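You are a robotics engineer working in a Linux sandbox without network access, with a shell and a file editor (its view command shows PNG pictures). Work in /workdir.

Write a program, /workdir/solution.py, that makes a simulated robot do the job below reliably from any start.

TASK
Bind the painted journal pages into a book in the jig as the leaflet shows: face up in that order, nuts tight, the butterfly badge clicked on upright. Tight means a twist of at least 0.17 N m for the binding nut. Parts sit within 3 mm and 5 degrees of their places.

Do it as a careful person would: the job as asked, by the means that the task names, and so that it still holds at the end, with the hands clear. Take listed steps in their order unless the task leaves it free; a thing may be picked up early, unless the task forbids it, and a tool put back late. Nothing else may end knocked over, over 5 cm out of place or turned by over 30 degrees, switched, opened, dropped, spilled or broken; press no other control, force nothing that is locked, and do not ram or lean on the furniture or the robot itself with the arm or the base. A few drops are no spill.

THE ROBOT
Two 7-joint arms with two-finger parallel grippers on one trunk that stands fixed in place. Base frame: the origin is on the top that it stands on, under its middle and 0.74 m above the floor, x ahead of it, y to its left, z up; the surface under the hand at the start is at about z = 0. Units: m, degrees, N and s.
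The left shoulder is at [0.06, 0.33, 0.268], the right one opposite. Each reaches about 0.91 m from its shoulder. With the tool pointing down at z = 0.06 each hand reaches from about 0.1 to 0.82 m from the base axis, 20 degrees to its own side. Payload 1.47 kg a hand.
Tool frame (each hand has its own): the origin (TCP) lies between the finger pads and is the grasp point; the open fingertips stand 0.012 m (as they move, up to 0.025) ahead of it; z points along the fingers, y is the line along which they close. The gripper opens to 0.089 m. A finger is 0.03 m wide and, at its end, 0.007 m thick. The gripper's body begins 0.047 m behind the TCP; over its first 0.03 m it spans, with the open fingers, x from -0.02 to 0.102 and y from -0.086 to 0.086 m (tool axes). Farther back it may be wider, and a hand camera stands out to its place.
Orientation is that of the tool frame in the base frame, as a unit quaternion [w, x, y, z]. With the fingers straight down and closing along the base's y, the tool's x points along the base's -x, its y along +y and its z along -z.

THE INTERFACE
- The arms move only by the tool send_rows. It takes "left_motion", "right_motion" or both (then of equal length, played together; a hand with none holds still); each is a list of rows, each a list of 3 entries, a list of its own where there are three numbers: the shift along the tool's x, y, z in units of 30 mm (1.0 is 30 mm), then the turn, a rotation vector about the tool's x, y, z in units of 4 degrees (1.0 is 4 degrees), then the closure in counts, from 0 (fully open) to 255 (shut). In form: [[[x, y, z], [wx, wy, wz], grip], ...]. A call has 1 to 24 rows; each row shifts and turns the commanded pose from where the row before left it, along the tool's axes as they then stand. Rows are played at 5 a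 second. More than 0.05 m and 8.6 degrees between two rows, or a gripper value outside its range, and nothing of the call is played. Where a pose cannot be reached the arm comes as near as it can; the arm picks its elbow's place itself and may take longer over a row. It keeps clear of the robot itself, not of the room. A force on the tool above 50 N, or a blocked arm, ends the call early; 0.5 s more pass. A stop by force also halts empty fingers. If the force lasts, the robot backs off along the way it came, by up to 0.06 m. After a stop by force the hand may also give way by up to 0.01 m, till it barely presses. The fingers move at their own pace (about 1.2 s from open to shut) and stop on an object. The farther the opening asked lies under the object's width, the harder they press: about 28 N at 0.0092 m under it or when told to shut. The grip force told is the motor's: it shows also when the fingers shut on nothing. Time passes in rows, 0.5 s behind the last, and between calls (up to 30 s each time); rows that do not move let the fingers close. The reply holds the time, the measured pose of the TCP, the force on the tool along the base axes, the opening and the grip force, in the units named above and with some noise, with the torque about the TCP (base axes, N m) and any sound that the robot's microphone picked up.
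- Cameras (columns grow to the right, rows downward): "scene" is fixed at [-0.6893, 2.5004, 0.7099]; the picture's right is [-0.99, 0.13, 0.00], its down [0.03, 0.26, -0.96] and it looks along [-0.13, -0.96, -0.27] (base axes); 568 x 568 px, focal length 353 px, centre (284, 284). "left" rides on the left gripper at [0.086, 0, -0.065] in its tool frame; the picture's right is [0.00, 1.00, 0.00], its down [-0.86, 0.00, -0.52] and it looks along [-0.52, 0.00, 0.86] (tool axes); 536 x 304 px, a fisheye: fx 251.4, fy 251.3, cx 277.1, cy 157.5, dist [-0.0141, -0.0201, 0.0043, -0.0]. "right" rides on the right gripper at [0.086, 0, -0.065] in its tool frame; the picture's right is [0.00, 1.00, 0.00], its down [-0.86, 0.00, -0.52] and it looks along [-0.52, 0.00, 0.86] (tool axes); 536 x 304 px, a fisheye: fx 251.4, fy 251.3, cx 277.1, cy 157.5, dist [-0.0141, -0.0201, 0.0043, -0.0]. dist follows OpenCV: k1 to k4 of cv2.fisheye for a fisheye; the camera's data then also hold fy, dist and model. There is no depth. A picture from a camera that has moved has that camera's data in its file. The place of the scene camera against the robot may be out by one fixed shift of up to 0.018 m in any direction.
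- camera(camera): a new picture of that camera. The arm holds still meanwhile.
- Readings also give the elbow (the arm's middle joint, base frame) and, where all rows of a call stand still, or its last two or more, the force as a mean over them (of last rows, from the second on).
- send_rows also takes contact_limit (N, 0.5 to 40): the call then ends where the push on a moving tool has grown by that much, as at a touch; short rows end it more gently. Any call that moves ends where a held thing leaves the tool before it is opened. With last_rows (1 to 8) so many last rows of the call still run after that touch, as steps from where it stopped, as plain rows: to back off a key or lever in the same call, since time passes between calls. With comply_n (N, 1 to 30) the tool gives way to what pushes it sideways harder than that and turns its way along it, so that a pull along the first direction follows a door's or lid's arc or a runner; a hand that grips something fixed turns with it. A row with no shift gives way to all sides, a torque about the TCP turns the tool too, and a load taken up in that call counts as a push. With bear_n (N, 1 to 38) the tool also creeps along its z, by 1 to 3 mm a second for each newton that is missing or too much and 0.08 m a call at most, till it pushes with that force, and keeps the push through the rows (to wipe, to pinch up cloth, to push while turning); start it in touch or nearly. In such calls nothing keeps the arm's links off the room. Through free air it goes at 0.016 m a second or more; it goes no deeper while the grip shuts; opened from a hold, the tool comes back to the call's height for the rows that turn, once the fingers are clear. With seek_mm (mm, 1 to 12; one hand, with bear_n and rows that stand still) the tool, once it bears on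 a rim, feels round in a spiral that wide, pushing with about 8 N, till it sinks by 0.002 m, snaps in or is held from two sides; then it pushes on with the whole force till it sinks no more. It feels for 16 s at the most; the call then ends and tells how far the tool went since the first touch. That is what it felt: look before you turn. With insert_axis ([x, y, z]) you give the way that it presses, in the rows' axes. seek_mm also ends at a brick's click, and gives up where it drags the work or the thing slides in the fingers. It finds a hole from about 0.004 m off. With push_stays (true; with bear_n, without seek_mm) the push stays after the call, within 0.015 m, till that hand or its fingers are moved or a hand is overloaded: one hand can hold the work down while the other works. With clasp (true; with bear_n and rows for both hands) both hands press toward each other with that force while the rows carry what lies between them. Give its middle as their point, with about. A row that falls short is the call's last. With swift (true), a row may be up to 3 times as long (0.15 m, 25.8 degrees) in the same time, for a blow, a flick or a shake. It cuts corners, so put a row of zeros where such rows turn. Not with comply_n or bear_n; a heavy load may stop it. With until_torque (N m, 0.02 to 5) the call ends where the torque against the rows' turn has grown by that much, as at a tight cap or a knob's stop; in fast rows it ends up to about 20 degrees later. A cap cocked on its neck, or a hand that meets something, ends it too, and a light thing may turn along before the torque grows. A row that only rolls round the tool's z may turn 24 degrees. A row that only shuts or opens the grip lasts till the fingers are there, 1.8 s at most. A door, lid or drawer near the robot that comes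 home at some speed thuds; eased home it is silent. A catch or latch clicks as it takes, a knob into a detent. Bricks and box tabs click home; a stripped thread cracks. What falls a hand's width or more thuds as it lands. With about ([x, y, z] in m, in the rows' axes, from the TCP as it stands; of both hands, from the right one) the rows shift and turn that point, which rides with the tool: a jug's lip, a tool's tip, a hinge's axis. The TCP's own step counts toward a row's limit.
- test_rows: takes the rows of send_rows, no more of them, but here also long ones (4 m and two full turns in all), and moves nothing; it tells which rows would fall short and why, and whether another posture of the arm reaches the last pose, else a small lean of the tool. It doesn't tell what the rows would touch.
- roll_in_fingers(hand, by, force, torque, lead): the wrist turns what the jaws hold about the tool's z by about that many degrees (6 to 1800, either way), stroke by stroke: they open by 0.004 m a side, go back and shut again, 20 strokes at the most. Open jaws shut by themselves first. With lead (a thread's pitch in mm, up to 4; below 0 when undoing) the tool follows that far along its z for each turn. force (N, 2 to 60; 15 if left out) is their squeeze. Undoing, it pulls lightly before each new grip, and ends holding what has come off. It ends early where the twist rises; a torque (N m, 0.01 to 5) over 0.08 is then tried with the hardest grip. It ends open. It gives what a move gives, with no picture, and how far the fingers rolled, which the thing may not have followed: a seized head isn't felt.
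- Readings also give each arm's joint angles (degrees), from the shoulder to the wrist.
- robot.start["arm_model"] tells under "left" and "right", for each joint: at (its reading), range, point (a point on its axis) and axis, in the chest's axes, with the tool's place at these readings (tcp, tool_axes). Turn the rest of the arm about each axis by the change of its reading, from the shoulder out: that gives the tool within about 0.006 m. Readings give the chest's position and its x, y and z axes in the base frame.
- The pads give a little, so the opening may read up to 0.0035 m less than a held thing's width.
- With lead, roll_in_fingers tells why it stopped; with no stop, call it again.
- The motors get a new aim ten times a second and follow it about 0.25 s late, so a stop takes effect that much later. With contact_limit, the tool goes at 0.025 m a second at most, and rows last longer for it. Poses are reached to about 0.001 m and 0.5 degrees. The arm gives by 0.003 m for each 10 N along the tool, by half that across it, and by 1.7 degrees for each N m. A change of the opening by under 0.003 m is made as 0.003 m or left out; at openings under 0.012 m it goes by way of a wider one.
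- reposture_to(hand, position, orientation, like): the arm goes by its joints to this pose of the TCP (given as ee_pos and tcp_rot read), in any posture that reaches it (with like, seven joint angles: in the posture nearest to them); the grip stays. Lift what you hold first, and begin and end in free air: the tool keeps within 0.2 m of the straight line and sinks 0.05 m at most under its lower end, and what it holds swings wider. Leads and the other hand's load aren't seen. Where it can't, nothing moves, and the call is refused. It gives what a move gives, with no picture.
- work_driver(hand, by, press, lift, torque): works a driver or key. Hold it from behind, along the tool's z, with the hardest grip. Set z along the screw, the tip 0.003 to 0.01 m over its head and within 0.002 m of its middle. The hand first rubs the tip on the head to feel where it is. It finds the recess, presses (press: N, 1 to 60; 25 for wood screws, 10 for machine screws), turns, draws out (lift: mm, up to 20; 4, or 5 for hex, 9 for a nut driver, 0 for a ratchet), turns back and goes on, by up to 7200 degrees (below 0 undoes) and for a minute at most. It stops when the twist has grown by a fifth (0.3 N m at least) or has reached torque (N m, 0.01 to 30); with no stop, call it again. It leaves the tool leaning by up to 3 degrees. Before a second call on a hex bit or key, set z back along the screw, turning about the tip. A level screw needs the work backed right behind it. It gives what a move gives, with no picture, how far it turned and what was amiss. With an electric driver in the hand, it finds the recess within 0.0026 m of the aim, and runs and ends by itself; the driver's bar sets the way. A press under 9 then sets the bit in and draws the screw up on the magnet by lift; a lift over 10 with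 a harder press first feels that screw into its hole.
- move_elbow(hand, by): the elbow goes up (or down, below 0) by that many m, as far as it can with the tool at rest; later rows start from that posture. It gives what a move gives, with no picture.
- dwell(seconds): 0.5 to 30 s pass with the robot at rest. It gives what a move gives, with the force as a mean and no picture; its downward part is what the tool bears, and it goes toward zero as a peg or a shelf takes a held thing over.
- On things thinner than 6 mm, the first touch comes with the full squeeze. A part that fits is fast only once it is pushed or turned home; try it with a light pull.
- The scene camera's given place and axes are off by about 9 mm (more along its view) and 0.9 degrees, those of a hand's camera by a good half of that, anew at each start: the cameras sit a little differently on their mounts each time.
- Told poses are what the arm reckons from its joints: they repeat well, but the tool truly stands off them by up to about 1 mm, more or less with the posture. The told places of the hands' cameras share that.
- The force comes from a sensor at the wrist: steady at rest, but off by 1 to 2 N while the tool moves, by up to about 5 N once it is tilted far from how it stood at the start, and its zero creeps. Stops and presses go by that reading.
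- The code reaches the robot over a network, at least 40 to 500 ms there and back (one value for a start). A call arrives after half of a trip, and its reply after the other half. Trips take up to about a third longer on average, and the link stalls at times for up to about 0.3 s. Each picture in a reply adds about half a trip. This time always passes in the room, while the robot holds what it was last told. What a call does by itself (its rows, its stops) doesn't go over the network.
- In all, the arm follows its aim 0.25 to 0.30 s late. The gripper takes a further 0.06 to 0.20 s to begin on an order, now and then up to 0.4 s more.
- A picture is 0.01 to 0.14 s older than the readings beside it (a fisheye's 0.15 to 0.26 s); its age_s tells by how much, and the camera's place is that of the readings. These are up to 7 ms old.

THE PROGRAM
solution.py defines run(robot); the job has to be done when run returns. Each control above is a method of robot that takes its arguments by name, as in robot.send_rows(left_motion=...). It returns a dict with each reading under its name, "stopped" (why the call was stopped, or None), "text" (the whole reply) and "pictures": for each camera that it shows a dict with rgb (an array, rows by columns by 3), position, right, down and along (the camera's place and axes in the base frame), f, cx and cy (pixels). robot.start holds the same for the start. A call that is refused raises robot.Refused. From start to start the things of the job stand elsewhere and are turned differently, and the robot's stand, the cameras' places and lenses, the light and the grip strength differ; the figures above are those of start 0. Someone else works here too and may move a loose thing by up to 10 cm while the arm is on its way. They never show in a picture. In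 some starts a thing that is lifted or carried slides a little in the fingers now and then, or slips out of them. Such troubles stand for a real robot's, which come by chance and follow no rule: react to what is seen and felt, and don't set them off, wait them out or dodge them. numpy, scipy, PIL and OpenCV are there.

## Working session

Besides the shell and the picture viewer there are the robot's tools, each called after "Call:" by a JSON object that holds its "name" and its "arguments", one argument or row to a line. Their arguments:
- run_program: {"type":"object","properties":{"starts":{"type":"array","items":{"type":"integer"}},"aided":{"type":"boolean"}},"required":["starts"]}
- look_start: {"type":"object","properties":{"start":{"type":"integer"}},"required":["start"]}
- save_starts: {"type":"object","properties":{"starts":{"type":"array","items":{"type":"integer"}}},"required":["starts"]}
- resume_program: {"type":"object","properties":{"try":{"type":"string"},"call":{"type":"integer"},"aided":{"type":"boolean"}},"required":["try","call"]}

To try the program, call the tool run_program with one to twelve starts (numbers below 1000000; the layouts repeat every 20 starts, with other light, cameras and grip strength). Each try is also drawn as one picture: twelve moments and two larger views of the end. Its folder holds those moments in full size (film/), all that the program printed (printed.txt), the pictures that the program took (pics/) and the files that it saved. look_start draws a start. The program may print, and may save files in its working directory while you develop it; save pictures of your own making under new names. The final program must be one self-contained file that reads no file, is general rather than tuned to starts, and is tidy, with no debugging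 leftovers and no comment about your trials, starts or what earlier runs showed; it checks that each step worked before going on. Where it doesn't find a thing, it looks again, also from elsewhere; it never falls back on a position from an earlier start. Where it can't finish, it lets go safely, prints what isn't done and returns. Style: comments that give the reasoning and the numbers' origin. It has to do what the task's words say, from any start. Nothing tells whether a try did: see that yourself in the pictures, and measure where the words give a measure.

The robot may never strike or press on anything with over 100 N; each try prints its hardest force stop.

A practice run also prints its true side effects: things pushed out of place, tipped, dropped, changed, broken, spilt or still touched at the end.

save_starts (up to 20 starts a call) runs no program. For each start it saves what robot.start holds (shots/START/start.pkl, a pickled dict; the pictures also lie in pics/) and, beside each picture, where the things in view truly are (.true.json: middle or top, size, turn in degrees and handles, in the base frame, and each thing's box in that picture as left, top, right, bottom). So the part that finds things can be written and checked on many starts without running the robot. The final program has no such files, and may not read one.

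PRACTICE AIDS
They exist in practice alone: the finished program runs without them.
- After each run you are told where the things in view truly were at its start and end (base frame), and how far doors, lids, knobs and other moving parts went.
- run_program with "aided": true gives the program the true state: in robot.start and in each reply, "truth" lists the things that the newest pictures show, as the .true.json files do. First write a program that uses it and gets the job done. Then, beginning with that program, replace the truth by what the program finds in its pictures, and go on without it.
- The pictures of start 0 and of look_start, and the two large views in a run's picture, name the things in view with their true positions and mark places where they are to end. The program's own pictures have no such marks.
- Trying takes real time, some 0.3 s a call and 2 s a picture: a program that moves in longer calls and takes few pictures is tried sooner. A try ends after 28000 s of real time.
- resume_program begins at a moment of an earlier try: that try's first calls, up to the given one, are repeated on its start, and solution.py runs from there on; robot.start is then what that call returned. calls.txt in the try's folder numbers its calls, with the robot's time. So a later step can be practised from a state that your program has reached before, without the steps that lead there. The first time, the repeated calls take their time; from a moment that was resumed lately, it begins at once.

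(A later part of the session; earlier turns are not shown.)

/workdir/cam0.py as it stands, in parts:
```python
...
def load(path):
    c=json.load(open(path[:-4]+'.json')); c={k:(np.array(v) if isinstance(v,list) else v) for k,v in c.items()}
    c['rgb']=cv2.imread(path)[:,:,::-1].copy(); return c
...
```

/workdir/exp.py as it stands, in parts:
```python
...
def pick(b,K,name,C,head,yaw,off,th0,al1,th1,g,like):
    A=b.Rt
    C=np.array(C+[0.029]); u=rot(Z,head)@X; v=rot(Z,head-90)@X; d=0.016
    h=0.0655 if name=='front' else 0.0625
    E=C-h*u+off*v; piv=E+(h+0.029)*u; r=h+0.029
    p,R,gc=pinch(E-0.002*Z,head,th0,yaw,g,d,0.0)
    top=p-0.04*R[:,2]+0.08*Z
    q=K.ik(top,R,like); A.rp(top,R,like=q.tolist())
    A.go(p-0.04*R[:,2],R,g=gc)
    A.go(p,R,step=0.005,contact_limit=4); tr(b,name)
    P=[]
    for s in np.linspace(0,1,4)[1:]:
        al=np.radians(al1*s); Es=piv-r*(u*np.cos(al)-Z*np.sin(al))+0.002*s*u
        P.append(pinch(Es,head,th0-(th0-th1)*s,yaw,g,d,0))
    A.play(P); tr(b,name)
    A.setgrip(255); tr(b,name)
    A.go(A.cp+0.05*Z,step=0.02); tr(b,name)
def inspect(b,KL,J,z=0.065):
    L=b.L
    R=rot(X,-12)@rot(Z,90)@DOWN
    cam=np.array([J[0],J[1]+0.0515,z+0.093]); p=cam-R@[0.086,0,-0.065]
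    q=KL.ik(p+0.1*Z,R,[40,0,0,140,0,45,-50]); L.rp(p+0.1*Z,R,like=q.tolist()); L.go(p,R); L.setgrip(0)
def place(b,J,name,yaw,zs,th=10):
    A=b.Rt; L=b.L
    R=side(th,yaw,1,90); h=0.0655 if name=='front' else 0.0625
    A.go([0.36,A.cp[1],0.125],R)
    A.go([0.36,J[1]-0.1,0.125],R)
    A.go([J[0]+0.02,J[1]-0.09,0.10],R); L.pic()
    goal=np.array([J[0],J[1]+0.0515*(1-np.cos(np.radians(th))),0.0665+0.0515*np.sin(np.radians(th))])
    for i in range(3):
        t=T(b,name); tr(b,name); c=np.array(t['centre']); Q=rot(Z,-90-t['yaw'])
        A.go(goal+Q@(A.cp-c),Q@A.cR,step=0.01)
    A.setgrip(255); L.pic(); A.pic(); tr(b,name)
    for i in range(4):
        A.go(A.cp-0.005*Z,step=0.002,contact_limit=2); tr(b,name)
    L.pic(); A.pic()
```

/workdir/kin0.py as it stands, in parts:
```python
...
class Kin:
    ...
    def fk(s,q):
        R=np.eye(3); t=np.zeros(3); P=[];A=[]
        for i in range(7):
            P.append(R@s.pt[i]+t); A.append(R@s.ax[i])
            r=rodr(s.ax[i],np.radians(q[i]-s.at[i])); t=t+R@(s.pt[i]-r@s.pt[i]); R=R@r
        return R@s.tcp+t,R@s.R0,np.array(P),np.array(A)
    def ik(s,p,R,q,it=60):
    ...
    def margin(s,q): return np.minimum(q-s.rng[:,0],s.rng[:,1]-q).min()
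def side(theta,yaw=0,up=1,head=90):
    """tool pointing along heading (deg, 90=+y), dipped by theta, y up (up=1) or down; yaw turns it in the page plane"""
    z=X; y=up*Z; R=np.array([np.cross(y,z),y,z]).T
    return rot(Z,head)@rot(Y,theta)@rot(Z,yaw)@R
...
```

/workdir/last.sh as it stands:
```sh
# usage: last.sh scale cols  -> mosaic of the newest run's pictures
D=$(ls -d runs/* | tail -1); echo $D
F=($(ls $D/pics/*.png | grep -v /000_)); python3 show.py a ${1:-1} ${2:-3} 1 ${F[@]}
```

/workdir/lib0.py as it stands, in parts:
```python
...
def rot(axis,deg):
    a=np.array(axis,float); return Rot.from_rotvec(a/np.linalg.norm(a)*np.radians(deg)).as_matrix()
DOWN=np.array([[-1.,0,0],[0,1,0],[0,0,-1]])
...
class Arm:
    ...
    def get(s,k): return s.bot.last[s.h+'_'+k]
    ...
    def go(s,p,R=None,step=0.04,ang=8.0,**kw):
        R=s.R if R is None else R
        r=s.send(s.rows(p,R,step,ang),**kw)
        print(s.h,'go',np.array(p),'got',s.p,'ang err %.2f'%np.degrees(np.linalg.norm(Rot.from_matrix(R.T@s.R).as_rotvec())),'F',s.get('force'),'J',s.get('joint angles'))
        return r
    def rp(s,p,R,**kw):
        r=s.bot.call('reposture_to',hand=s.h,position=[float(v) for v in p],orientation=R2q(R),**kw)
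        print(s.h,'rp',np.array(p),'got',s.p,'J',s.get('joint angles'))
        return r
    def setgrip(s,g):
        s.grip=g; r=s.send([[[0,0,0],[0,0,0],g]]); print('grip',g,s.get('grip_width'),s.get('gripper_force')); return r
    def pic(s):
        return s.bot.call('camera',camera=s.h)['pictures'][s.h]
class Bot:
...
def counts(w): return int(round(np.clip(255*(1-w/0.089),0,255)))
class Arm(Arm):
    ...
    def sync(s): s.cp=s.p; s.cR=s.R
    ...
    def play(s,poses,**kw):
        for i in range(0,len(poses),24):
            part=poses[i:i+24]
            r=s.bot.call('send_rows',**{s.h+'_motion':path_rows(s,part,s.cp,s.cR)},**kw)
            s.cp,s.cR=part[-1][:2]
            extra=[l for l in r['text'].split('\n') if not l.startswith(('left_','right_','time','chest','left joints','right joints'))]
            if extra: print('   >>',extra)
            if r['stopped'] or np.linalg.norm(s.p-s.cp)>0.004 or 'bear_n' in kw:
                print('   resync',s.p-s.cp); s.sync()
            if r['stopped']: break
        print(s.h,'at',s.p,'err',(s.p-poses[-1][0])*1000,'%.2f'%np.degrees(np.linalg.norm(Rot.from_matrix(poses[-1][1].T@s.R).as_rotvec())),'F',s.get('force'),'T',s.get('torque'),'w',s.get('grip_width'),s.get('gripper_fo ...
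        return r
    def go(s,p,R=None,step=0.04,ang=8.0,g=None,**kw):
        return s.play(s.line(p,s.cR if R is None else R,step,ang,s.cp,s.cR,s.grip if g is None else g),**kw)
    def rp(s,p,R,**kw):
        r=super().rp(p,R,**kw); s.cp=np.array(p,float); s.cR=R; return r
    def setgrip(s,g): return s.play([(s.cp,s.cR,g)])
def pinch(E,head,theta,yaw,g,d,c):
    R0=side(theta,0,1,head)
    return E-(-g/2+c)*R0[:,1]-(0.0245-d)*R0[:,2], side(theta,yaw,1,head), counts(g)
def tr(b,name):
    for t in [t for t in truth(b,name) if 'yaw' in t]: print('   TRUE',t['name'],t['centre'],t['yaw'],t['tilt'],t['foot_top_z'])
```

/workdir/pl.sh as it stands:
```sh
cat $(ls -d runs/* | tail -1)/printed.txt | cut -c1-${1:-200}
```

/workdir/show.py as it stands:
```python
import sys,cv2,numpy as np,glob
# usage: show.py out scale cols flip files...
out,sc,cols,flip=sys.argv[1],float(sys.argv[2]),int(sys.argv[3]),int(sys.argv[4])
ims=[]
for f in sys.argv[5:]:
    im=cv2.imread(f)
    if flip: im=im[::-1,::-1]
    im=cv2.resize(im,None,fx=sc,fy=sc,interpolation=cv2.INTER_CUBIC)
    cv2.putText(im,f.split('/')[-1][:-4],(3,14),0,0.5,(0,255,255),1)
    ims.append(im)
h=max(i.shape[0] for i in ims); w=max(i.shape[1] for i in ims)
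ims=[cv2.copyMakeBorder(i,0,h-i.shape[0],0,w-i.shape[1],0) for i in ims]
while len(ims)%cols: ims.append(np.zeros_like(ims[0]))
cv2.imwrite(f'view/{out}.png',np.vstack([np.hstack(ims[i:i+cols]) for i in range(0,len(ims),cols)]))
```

View /workdir/view/a.png

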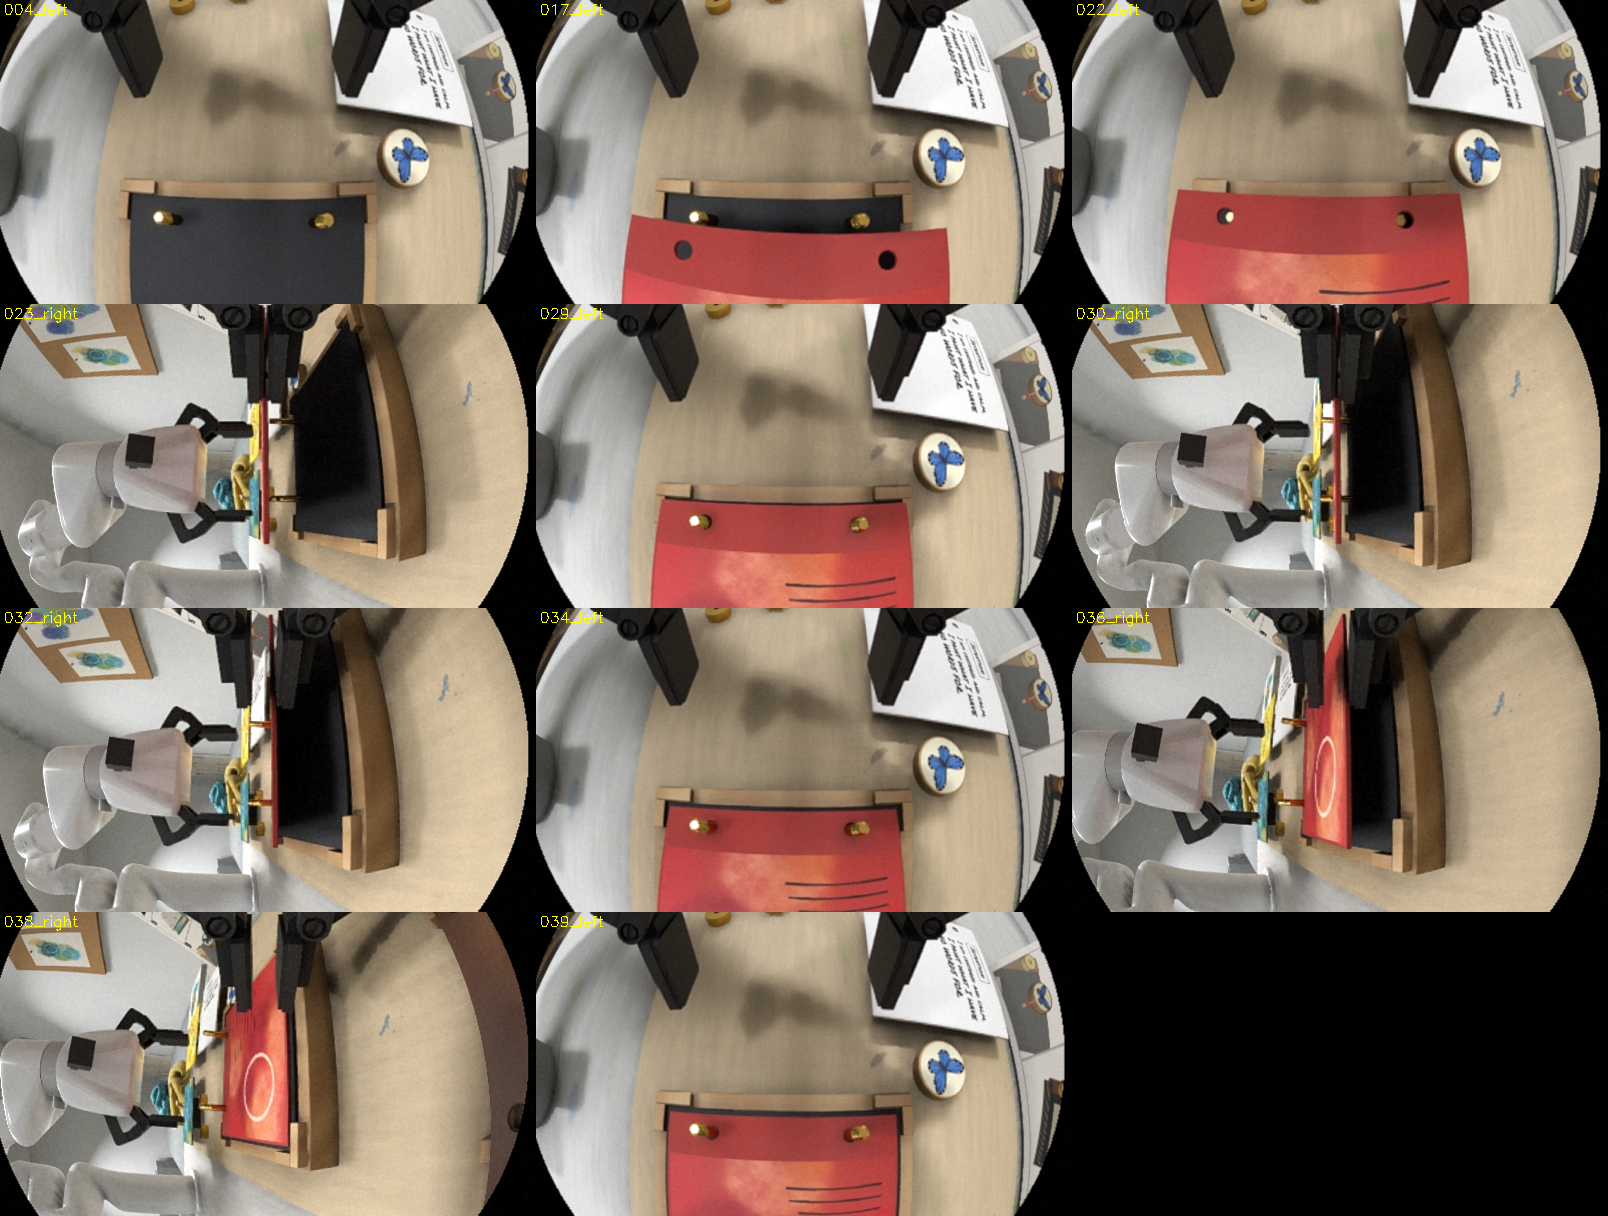

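```bash
cd /workdir
cat >> exp.py <<'E'
def release(b,name):
    A=b.Rt;L=b.L
    A.setgrip(counts(0.012)); tr(b,name)
    Ep=A.cp+0.012*A.cR[:,2]-0.006*A.cR[:,1]
    Q=rot(X,-14); A.go(Ep+Q@(A.cp-Ep)-0.008*Z,Q@A.cR,step=0.004,ang=4,contact_limit=3); tr(b,name)
    A.go(A.cp-0.025*Y,step=0.005,contact_limit=4); tr(b,name); L.pic(); tr(b,'back')
    A.go(A.cp+0.08*Z-0.02*Y); A.sync()
def park(b):
    L=b.L; L.go(L.cp+0.12*Z); L.go([0.33,0.55,0.33],rot(Z,45)@DOWN)
E
cat > solution.py <<'E'
import sys; sys.path.insert(0,'/workdir')
from exp import *
import exp, lib0
def run(robot):
    b=Bot(robot); L=b.L; A=b.Rt
    K=Kin(robot.start,'right'); KL=Kin(robot.start,'left'); J=[0.286,-0.07]
    for name,C,head,yaw,off,th0,al,th1,g,like in [('yellow',[0.409,0.265],87,0,0.0,52,18,28,0.034,[60,40,-10,100,150,40,100]),
        ('teal',[0.253,0.265],92,0,0.049,47,16,24,0.031,[60,30,-10,120,140,40,100]),
        ('white',[0.409,0.11],85,0,0.035,47,17,26,0.031,[50,30,-10,120,120,50,100]),
        ('front',[0.409,-0.405],93,0,0.02,35,16,22,0.025,[0,25,-30,120,50,90,100])]:
        if name=='yellow': A.go(A.cp+0.1*Z)
        park(b) if name!='front' else L.go(L.cp+0.05*Z)
        A.go([0.38,min(0.1,C[1]-0.1),0.17],side(40,0,1,90))
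        pick(b,K,name,C,head,yaw,off,th0,al,th1,g,like)
        A.go([0.37,A.cp[1],0.13],side(10,yaw,1,90)); A.go([0.36,-0.2,0.13])
        inspect(b,KL,J); L.pic()
        place(b,J,name,yaw,0)
        release(b,name)
    A.rp([0.29,-0.24,0.15],DOWN,like=[-10,-20,40,150,20,60,150])
E
sed -i "s/print(s.h,'at',s.p,'err'/VERB and print(s.h,'at',s.p,'err'/" lib0.py; echo "VERB=False" >> lib0.py
```

```text
(no output)
```

Call:
{"name": "resume_program", "arguments": {
  "try": "009_start0",
  "call": 34,
  "aided": true
}}

```text
start 0: the program crashed; ended at 41 s after 4 calls; force stops 0; side effects: none; picture: runs/010_start0/film.png
truly, at the start (base frame, m): red painted page middle [0.253, -0.405, 0.03], turned -86.0 degrees; yellow butterfly page middle [0.409, 0.265, 0.03], turned -93.0 degrees; teal painted page middle [0.253, 0.265, 0.03], turned -88.0 degrees; white intention page middle [0.409, 0.11, 0.03], turned -95.0 degrees; front cover middle [0.409, -0.405, 0.033], turned -87.0 degrees; spine strip middle [0.266, -0.24, 0.022], turned -90.0 degrees; binding nut middle [0.219, 0.174, 0.015], turned -76.0 degrees; binding nut middle [0.273, 0.188, 0.015], turned -111.0 degrees; butterfly badge middle [0.395, 0.022, 0.015], turned -145.0 degrees; small blue canvas middle [0.591, -0.58, 0.009], turned -86.0 degrees; back cover middle [0.286, -0.07, 0.044], turned -90.0 degrees; binding board middle [0.331, -0.07, 0.018], turned -90.0 degrees; binding leaflet middle [0.598, -0.07, 0.133], turned -90.0 degrees
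truly, at the end (base frame, m): red painted page middle [0.286, -0.071, 0.033], turned -90.0 degrees; yellow butterfly page middle [0.409, 0.265, 0.03], turned -93.0 degrees; teal painted page middle [0.253, 0.265, 0.03], turned -88.0 degrees; white intention page middle [0.409, 0.11, 0.03], turned -95.0 degrees; front cover middle [0.409, -0.405, 0.033], turned -87.0 degrees; binding nut middle [0.219, 0.174, 0.015], turned -76.0 degrees; binding nut middle [0.273, 0.188, 0.015], turned -111.0 degrees; butterfly badge middle [0.395, 0.022, 0.015], turned -145.0 degrees; back cover middle [0.286, -0.07, 0.044], turned -90.0 degrees; binding board middle [0.331, -0.07, 0.018], turned -90.0 degrees; binding leaflet middle [0.598, -0.07, 0.133], turned -90.0 degrees; yellow brush cloth middle [0.311, 0.477, 0.021], its own corners [[0.232, 0.393, 0.004], [0.315, 0.458, 0.001], [0.359, 0.563, 0.001], [0.201, 0.465, 0.001]], 23% lying open; small green canvas middle [0.591, 0.42, 0.009], turned -176.0 degrees
Traceback (most recent call last):
  File "solution.py", line 14, in run
    pick(b,K,name,C,head,yaw,off,th0,al,th1,g,like)
    ~~~~^^^^^^^^^^^^^^^^^^^^^^^^^^^^^^^^^^^^^^^^^^^
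  File "/workdir/exp.py", line 10, in pick
    q=K.ik(top,R,like); A.rp(top,R,like=q.tolist())
                                        ^^^^^^^^
AttributeError: 'NoneType' object has no attribute 'tolist'
```

```bash
cd /workdir; bash last.sh 0.6 5; bash pl.sh 130 | sed 's/ painted page//; s/ butterfly page//; s/ intention page//' | uniq | head -60
```

```text
runs/010_start0
Traceback (most recent call last):
  File "solution.py", line 14, in run
    pick(b,K,name,C,head,yaw,off,th0,al,th1,g,like)
    ~~~~^^^^^^^^^^^^^^^^^^^^^^^^^^^^^^^^^^^^^^^^^^^
  File "/workdir/exp.py", line 10, in pick
    q=K.ik(top,R,like); A.rp(top,R,like=q.tolist())
                                        ^^^^^^^^
AttributeError: 'NoneType' object has no attribute 'tolist'
```

View /workdir/view/a.png

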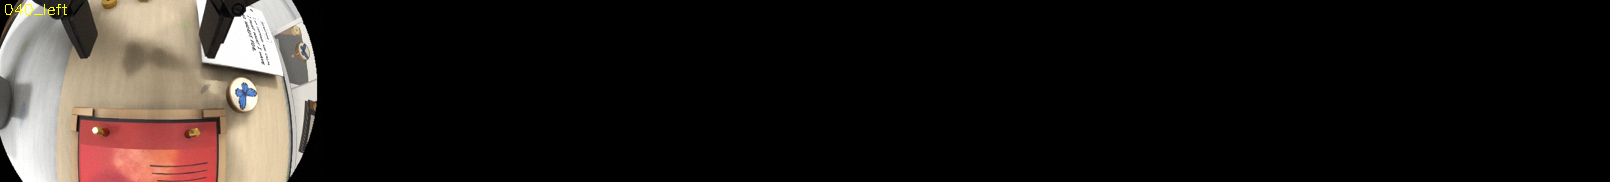

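```bash
cd /workdir; cat > k2.py <<'E'
from kin0 import *
st=pickle.load(open('shots/0/start.pkl','rb'))
K=Kin(st,'right'); rng=np.random.default_rng(0)
def fam(p,R,n=150):
    S={}
    for i in range(n):
        q=K.ik(np.array(p),R,rng.uniform(K.rng[:,0],K.rng[:,1])*0.8)
        if q is not None:
            t,Q,P,A=K.fk(q)
            if P[3][2]>0.25 and q[1]>-5 and abs(q[2])<100:
                key=(int(np.floor(q[2]/30)), int(q[5]>10))
                if key not in S or S[key][0]<K.margin(q): S[key]=(K.margin(q),q,P)
    for k in sorted(S,key=lambda k:(k[1],k[0])):
        m,q,P=S[k]; print('    m=%3.0f'%m,q.round(0),'elbow',P[3].round(2),'wrist',P[5].round(2))
for p,th in (([.409,.21,.045],52),([.409,.21,.07],28),([.409,.36,.045],52),([.409,.36,.07],28),([.203,.21,.07],24)):
    print(p,th); fam(p,side(th,0,1,88))
E
python3 k2.py
```

```text
[0.409, 0.21, 0.045] 52
    m= 24 [ 81.  75. -67.  82. -69. -71.  -7.] elbow [ 0.16 -0.05  0.32] wrist [0.48 0.05 0.23]
    m= 48 [ 63.  56. -32.  83. -95. -47. -12.] elbow [ 0.21 -0.1   0.4 ] wrist [0.48 0.04 0.23]
    m= 59 [  47.   52.   -7.   81. -116.  -35.   -4.] elbow [ 0.24 -0.14  0.41] wrist [0.48 0.05 0.24]
    m=  4 [  29.   56.   28.   74. -171.  -27.   35.] elbow [ 0.28 -0.18  0.4 ] wrist [0.47 0.09 0.27]
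    m= 65 [  10.   50.   43.  112.  -34.    2. -110.] elbow [ 0.3  -0.25  0.43] wrist [0.38 0.   0.2 ]
    m= 38 [ 10.  80.  82.  83.  98. -45.  96.] elbow [ 0.34 -0.23  0.31] wrist [0.4  0.12 0.29]
    m=  2 [108.  68. -71. 108. 115.  66. 173.] elbow [ 0.02 -0.05  0.36] wrist [0.33 0.07 0.25]
    m= 10 [ 75.  39. -22. 105.  89.  30. 165.] elbow [ 0.14 -0.12  0.47] wrist [0.33 0.08 0.25]
    m=  4 [ 43.  37.  15. 107.  68.  12. 171.] elbow [ 0.21 -0.17  0.47] wrist [0.33 0.07 0.25]
    m= 58 [  1.  60.  53. 107. -67.  12. -87.] elbow [ 0.33 -0.28  0.39] wrist [ 0.4  -0.    0.19]
    m= 51 [ -4.  67.  61. 106. -78.  19. -83.] elbow [ 0.34 -0.3   0.36] wrist [ 0.41 -0.    0.19]
[0.409, 0.21, 0.07] 28
    m= 25 [ 68.  62. -39. 100. -52. -70. -46.] elbow [ 0.19 -0.08  0.37] wrist [ 0.45 -0.04  0.14]
    m= 45 [ 39.  52.  -1. 105. -64. -50. -66.] elbow [ 0.27 -0.17  0.41] wrist [ 0.43 -0.04  0.12]
    m= 54 [ 26.  53.  14. 107. -66. -41. -74.] elbow [ 0.29 -0.2   0.41] wrist [ 0.42 -0.04  0.12]
    m= 60 [  4.  53.  55. 106. 115.   9.  99.] elbow [ 0.31 -0.27  0.42] wrist [0.39 0.03 0.25]
    m= 58 [  1.  57.  60. 104. 117.   5.  93.] elbow [ 0.32 -0.28  0.4 ] wrist [0.4  0.03 0.25]
    m= 12 [113.  81. -76. 119. 151.  85. 163.] elbow [-0.01 -0.04  0.3 ] wrist [0.33 0.   0.2 ]
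    m= 36 [ 92.  46. -48. 115. 130.  61. 139.] elbow [ 0.09 -0.09  0.45] wrist [0.34 0.02 0.23]
    m= 49 [ 59.  34. -10. 112. 121.  43. 126.] elbow [ 0.18 -0.16  0.48] wrist [0.36 0.02 0.24]
    m= 56 [ 36.  35.  15. 111. 117.  33. 119.] elbow [ 0.22 -0.19  0.48] wrist [0.37 0.02 0.24]
[0.409, 0.36, 0.045] 52
    m=  8 [  93.   73.  -57.   71.  102.   51. -167.] elbow [ 0.09 -0.04  0.33] wrist [0.33 0.2  0.23]
    m= 14 [  67.   57.   -7.   73.   57.   24. -161.] elbow [ 0.17 -0.08  0.38] wrist [0.33 0.19 0.22]
    m= 46 [  43.   60.   25.   77.    1.   14. -129.] elbow [ 0.25 -0.12  0.37] wrist [0.35 0.16 0.2 ]
    m= 56 [  38.   62.   31.   77.  -14.   14. -119.] elbow [ 0.26 -0.13  0.36] wrist [0.37 0.16 0.2 ]
    m= 33 [ 20.  85.  71.  71. -80.  36. -89.] elbow [ 0.32 -0.18  0.27] wrist [0.4  0.15 0.19]
[0.409, 0.36, 0.07] 28
    m= 46 [ 52.  72.  -7.  57. -78. -38. -28.] elbow [ 0.25 -0.1   0.31] wrist [0.47 0.12 0.15]
    m= 46 [ 44.  72.   7.  58. -88. -32. -31.] elbow [ 0.27 -0.12  0.31] wrist [0.47 0.12 0.15]
    m= 43 [ 39.  59.  33.  76.  99.  10. 132.] elbow [ 0.25 -0.13  0.38] wrist [0.35 0.17 0.24]
    m= 33 [ 30.  84.  70.  48. 142. -21.  52.] elbow [ 0.29 -0.14  0.28] wrist [0.45 0.17 0.24]
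    m=  4 [102.  80. -69.  86. 146.  62. 171.] elbow [ 0.05 -0.03  0.3 ] wrist [0.33 0.15 0.2 ]
    m= 24 [ 82.  58. -32.  82. 126.  42. 151.] elbow [ 0.13 -0.06  0.39] wrist [0.34 0.16 0.22]
    m= 30 [ 71.  54. -16.  80. 119.  34. 145.] elbow [ 0.16 -0.08  0.4 ] wrist [0.34 0.16 0.22]
    m= 42 [ 42.  58.  29.  77. 101.  12. 133.] elbow [ 0.25 -0.13  0.39] wrist [0.35 0.17 0.24]
[0.203, 0.21, 0.07] 24
    m=  9 [121.  79. -65. 131. -16. -86. -27.] elbow [-0.05 -0.05  0.3 ] wrist [ 0.26 -0.03  0.14]
    m= 21 [ 93.  50. -30. 135. -24. -74. -67.] elbow [ 0.07 -0.08  0.42] wrist [ 0.22 -0.04  0.11]
    m= 27 [ 71.  44.  -7. 137. -24. -68. -85.] elbow [ 0.14 -0.1   0.44] wrist [ 0.2  -0.05  0.1 ]
    m= 35 [  38.   48.   29.  139.  -19.  -60. -113.] elbow [ 0.24 -0.16  0.43] wrist [ 0.16 -0.04  0.11]
    m= 37 [  26.   54.   42.  140.  -14.  -58. -127.] elbow [ 0.28 -0.18  0.41] wrist [ 0.15 -0.04  0.12]
    m= 19 [  11.   71.   61.  141.   -2.  -55. -156.] elbow [ 0.33 -0.23  0.34] wrist [ 0.13 -0.03  0.14]
    m= 10 [150.  72. -72. 140. 165.  68. 161.] elbow [-0.16 -0.14  0.34] wrist [ 0.12 -0.    0.19]
    m= 19 [114.  29. -42. 136. 156.  51. 119.] elbow [ 0.02 -0.16  0.51] wrist [0.16 0.01 0.23]
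    m= 19 [ 97.  24. -25. 135. 156.  48. 110.] elbow [ 0.06 -0.17  0.52] wrist [0.17 0.01 0.24]
    m= 18 [ 61.  22.   9. 134. 157.  42.  97.] elbow [ 0.13 -0.19  0.52] wrist [0.19 0.02 0.24]
    m= 13 [ 17.  36.  51. 132. 162.  34.  69.] elbow [ 0.24 -0.23  0.48] wrist [0.22 0.01 0.24]
    m=  7 [  6.  48.  61. 130. 168.  30.  51.] elbow [ 0.29 -0.26  0.45] wrist [0.24 0.01 0.22]
```

```bash
cd /workdir; sed -i 's/def pinch(E,head,theta,yaw,g,d,c):/UP=[1]\ndef pinch(E,head,theta,yaw,g,d,c):/; s/side(theta,yaw,1,head), counts(g)/side(theta,yaw,UP[0],head), counts(g)/' lib0.py
sed -i 's/R=side(th,yaw,1,90); h=/R=side(th,yaw,UP[0],90); h=/; s/like):$/like,d=0.016):/; s/; d=0.016$//; s/-0.006\*A.cR\[:,1\]/-0.006*UP[0]*A.cR[:,1]/; s/+0.002\*s\*u/+0.003*s*u/' exp.py
cat > solution.py <<'E'
import sys; sys.path.insert(0,'/workdir')
from exp import *
import exp, lib0
def run(robot):
    b=Bot(robot); L=b.L; A=b.Rt
    st=pickle.load(open('/workdir/shots/0/start.pkl','rb'))
    K=Kin(st,'right'); KL=Kin(st,'left'); J=[0.286,-0.07]
    for name,C,head,yaw,off,th0,al,th1,g,like,up,d in [('yellow',[0.409,0.265],87,0,-0.01,51,18,28,0.028,[85,45,-35,105,100,40,-10],-1,0.013),
        ('teal',[0.253,0.265],92,0,0.049,47,16,24,0.028,[70,30,-15,125,130,40,-40],-1,0.014),
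        ('white',[0.409,0.11],85,0,0.035,47,17,26,0.028,[70,30,-35,120,100,60,140],1,0.014),
        ('front',[0.409,-0.405],93,0,0.02,35,16,22,0.025,[0,25,-30,120,50,90,-80],-1,0.016)]:
        UP[0]=up
        if name=='yellow': A.go(A.cp+0.1*Z)
        park(b) if name!='front' else L.go(L.cp+0.05*Z)
        p=np.array([0.36,-0.1,0.2]); R=side(50,0,up,90)
        A.rp(p,R,like=K.ik(p,R,[50,20,-35,130,70,70,120 if up>0 else -60]).tolist())
        pick(b,K,name,C,head,yaw,off,th0,al,th1,g,like,d); print(A.get('joint angles'))
        A.go([0.37,A.cp[1],0.13],side(10,yaw,up,90)); print(A.get('joint angles')); A.go([0.36,-0.2,0.13]); print(A.get('joint angles'))
        inspect(b,KL,J); L.pic()
        place(b,J,name,yaw,0)
        release(b,name)
    A.rp([0.29,-0.24,0.15],DOWN,like=[-10,-20,40,150,20,60,150])
E
```

```text
(no output)
```

Call:
{"name": "resume_program", "arguments": {
  "try": "009_start0",
  "call": 34,
  "aided": true
}}

```text
start 0: the program ran to its end; ended at 215 s after 145 calls; force stops 0; side effects: none; picture: runs/011_start0/film.png
truly, at the start (base frame, m): red painted page middle [0.253, -0.405, 0.03], turned -86.0 degrees; yellow butterfly page middle [0.409, 0.265, 0.03], turned -93.0 degrees; teal painted page middle [0.253, 0.265, 0.03], turned -88.0 degrees; white intention page middle [0.409, 0.11, 0.03], turned -95.0 degrees; front cover middle [0.409, -0.405, 0.033], turned -87.0 degrees; spine strip middle [0.266, -0.24, 0.022], turned -90.0 degrees; binding nut middle [0.219, 0.174, 0.015], turned -76.0 degrees; binding nut middle [0.273, 0.188, 0.015], turned -111.0 degrees; butterfly badge middle [0.395, 0.022, 0.015], turned -145.0 degrees; small blue canvas middle [0.591, -0.58, 0.009], turned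 -86.0 degrees; back cover middle [0.286, -0.07, 0.044], turned -90.0 degrees; binding board middle [0.331, -0.07, 0.018], turned -90.0 degrees; binding leaflet middle [0.598, -0.07, 0.133], turned -90.0 degrees
truly, at the end (base frame, m): red painted page middle [0.286, -0.071, 0.033], turned -90.0 degrees; yellow butterfly page middle [0.286, -0.07, 0.036], turned -90.0 degrees; front cover middle [0.286, -0.07, 0.045], turned -90.0 degrees; spine strip middle [0.266, -0.24, 0.022], turned -90.0 degrees; binding nut middle [0.219, 0.174, 0.015], turned -76.0 degrees; binding nut middle [0.273, 0.188, 0.015], turned -111.0 degrees; butterfly badge middle [0.395, 0.022, 0.015], turned -145.0 degrees; back cover middle [0.286, -0.07, 0.044], turned -90.0 degrees; binding board middle [0.331, -0.07, 0.018], turned -90.0 degrees; binding leaflet middle [0.598, -0.07, 0.133], turned -90.0 degrees; yellow brush cloth middle [0.311, 0.477, 0.021], its own corners [[0.232, 0.393, 0.004], [0.315, 0.458, 0.001], [0.359, 0.563, 0.001], [0.201, 0.465, 0.001]], 23% lying open
4, -35.3, 134.4, 109.6, 58.0, 126.8]
[61.5, 18.1, -34.1, 145.0, 116.6, 79.6, 112.6]
[35.9, 21.4, -55.8, 148.5, 75.4, 102.0, 103.2]
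left rp [0.286  0.0521 0.1765] got [0.286  0.0522 0.1762] J [43.6, -24.3, 3.4, 152.0, 13.7, 44.3, -52.3]
   TRUE white intention page [0.271, -0.084, 0.086] -89.0 10 [0.073, 0.099]
   TRUE white intention page [0.285, -0.069, 0.075] -90.0 10 [0.062, 0.088]
   TRUE white intention page [0.287, -0.069, 0.075] -90.0 10 [0.063, 0.088]
   TRUE white intention page [0.286, -0.07, 0.076] -90.0 10 [0.063, 0.089]
   TRUE white intention page [0.285, -0.07, 0.071] -90.0 10 [0.058, 0.084]
   TRUE white intention page [0.286, -0.069, 0.066] -90.0 10 [0.054, 0.079]
   TRUE white intention page [0.286, -0.07, 0.061] -90.0 10 [0.049, 0.074]
   TRUE white intention page [0.286, -0.069, 0.057] -90.0 10 [0.045, 0.07]
   TRUE white intention page [0.286, -0.069, 0.052] -90.0 11 [0.039, 0.065]
   TRUE white intention page [0.286, -0.069, 0.047] -90.0 6 [0.039, 0.055]
   TRUE white intention page [0.286, -0.069, 0.041] -90.0 0 [0.039, 0.042]
   TRUE back cover [0.286, -0.07, 0.044] -90.0 0 [0.029, 0.06]
right rp [ 0.36 -0.1   0.2 ] got [ 0.3607 -0.0994  0.1997] J [52.8, -28.5, -30.0, 155.0, 37.3, 38.7, -3.5]
right rp [ 0.4341 -0.5019  0.1451] got [ 0.4342 -0.5018  0.1449] J [-15.3, 30.7, -34.6, 104.0, 44.1, 102.9, -68.2]
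[-20.1, 37.2, -28.7, 104.3, 49.2, 108.8, -71.6]
[-25.7, 38.4, -30.1, 110.3, 47.5, 117.6, -78.5]
[-2.2, 12.6, -17.6, 149.2, 69.7, 90.0, -73.4]
left rp [0.286  0.0521 0.1765] got [0.2856 0.0518 0.1769] J [43.5, -24.4, 3.7, 152.0, 13.9, 44.3, -52.3]
   TRUE front cover [0.285, -0.084, 0.088] -90.0 10 [0.073, 0.104]
   TRUE front cover [0.286, -0.069, 0.075] -90.0 10 [0.06, 0.091]
   TRUE front cover [0.286, -0.069, 0.076] -90.0 10 [0.061, 0.092]
   TRUE front cover [0.286, -0.069, 0.076] -90.0 10 [0.061, 0.092]
   TRUE front cover [0.286, -0.069, 0.071] -90.0 10 [0.056, 0.086]
   TRUE front cover [0.286, -0.069, 0.066] -90.0 10 [0.051, 0.082]
   TRUE front cover [0.286, -0.069, 0.061] -90.0 10 [0.046, 0.077]
   TRUE front cover [0.286, -0.069, 0.056] -90.0 10 [0.041, 0.071]
   TRUE front cover [0.286, -0.069, 0.054] -90.0 8 [0.041, 0.066]
   TRUE front cover [0.286, -0.069, 0.051] -90.0 5 [0.041, 0.06]
   TRUE front cover [0.286, -0.07, 0.045] -90.0 0 [0.042, 0.049]
   TRUE back cover [0.286, -0.07, 0.044] -90.0 0 [0.029, 0.06]
right rp [ 0.29 -0.24  0.15] got [ 0.2902 -0.2397  0.1502] J [-24.9, -56.9, 45.2, 162.6, 39.2, 69.9, 168.3]
```

```bash
cd /workdir; bash last.sh 0.6 5; bash pl.sh 130 | sed 's/ painted page//; s/ butterfly page//; s/ intention page//' | uniq | grep -v "^left rp" | grep -v "0.0[5-8].\] -90.0 10"| head -60
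```

```text
runs/011_start0
right rp [ 0.36 -0.1   0.2 ] got [ 0.3602 -0.0998  0.2003] J [50.3, -28.1, -27.5, 155.0, 38.6, 39.5, -4.5]
right rp [0.3946 0.1816 0.1558] got [0.3948 0.1813 0.1557] J [93.2, 23.6, -43.6, 115.6, 78.3, 35.1, -3.4]
   TRUE yellow [0.409, 0.265, 0.03] -93.0 0 [0.029, 0.032]
   TRUE yellow [0.41, 0.272, 0.038] -94.0 18 [0.016, 0.059]
   TRUE yellow [0.41, 0.276, 0.04] -94.0 26 [0.012, 0.069]
   TRUE yellow [0.41, 0.276, 0.089] -94.0 28 [0.058, 0.119]
[81.4, 28.8, -33.2, 117.8, 121.6, 46.3, -43.7]
[76.8, 31.1, -31.0, 125.1, 135.2, 69.7, -59.2]
[40.5, 25.0, -60.6, 148.2, 76.7, 105.9, -77.9]
   TRUE yellow [0.286, -0.069, 0.049] -90.0 12 [0.034, 0.063]
   TRUE yellow [0.286, -0.069, 0.044] -90.0 8 [0.034, 0.054]
   TRUE yellow [0.286, -0.07, 0.036] -90.0 0 [0.035, 0.037]
   TRUE back cover [0.286, -0.07, 0.044] -90.0 0 [0.029, 0.06]
right rp [ 0.36 -0.1   0.2 ] got [ 0.3602 -0.099   0.1998] J [51.8, -28.2, -29.0, 154.9, 37.9, 39.3, -3.7]
right rp [0.305  0.1801 0.1535] got [0.3057 0.179  0.1537] J [72.0, 10.6, -9.2, 127.1, 82.2, 20.7, -12.7]
   TRUE teal [0.253, 0.265, 0.03] -88.0 0 [0.029, 0.032]
   TRUE teal [0.252, 0.271, 0.037] -87.0 16 [0.018, 0.057]
   TRUE teal [0.252, 0.274, 0.04] -87.0 24 [0.013, 0.068]
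   TRUE teal [0.251, 0.274, 0.09] -87.0 24 [0.063, 0.118]
[66.8, 19.5, -9.6, 127.8, 128.6, 43.2, -59.6]
[60.6, 27.9, -14.0, 124.3, 131.6, 64.2, -64.2]
[24.7, 16.7, -44.7, 148.8, 72.8, 96.9, -75.5]
   TRUE teal [0.256, -0.086, 0.087] -89.0 10 [0.074, 0.1]
   TRUE teal [0.287, -0.069, 0.051] -90.0 12 [0.037, 0.065]
   TRUE teal [0.286, -0.069, 0.046] -90.0 7 [0.037, 0.055]
   TRUE teal [0.287, -0.07, 0.038] -90.0 0 [0.037, 0.04]
   TRUE back cover [0.286, -0.07, 0.044] -90.0 0 [0.029, 0.06]
right rp [ 0.36 -0.1   0.2 ] got [ 0.3597 -0.0999  0.1999] J [48.9, -27.7, -26.2, 154.9, 39.7, 40.0, 174.9]
right rp [0.4363 0.0206 0.1535] got [0.4359 0.0209 0.1536] J [72.2, 5.3, -37.4, 133.9, 76.0, 35.5, 157.7]
   TRUE white [0.409, 0.11, 0.03] -95.0 0 [0.029, 0.032]
   TRUE white [0.409, 0.118, 0.037] -94.0 17 [0.017, 0.057]
   TRUE white [0.409, 0.121, 0.04] -94.0 25 [0.013, 0.068]
   TRUE white [0.409, 0.119, 0.089] -94.0 26 [0.06, 0.118]
[64.2, 17.4, -35.3, 134.4, 109.6, 58.0, 126.8]
[61.5, 18.1, -34.1, 145.0, 116.6, 79.6, 112.6]
[35.9, 21.4, -55.8, 148.5, 75.4, 102.0, 103.2]
   TRUE white [0.271, -0.084, 0.086] -89.0 10 [0.073, 0.099]
   TRUE white [0.286, -0.069, 0.052] -90.0 11 [0.039, 0.065]
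   TRUE white [0.286, -0.069, 0.047] -90.0 6 [0.039, 0.055]
   TRUE white [0.286, -0.069, 0.041] -90.0 0 [0.039, 0.042]
   TRUE back cover [0.286, -0.07, 0.044] -90.0 0 [0.029, 0.06]
right rp [ 0.36 -0.1   0.2 ] got [ 0.3607 -0.0994  0.1997] J [52.8, -28.5, -30.0, 155.0, 37.3, 38.7, -3.5]
right rp [ 0.4341 -0.5019  0.1451] got [ 0.4342 -0.5018  0.1449] J [-15.3, 30.7, -34.6, 104.0, 44.1, 102.9, -68.2]
[-20.1, 37.2, -28.7, 104.3, 49.2, 108.8, -71.6]
[-25.7, 38.4, -30.1, 110.3, 47.5, 117.6, -78.5]
[-2.2, 12.6, -17.6, 149.2, 69.7, 90.0, -73.4]
   TRUE front cover [0.286, -0.069, 0.054] -90.0 8 [0.041, 0.066]
   TRUE front cover [0.286, -0.069, 0.051] -90.0 5 [0.041, 0.06]
   TRUE front cover [0.286, -0.07, 0.045] -90.0 0 [0.042, 0.049]
   TRUE back cover [0.286, -0.07, 0.044] -90.0 0 [0.029, 0.06]
right rp [ 0.29 -0.24  0.15] got [ 0.2902 -0.2397  0.1502] J [-24.9, -56.9, 45.2, 162.6, 39.2, 69.9, 168.3]
```

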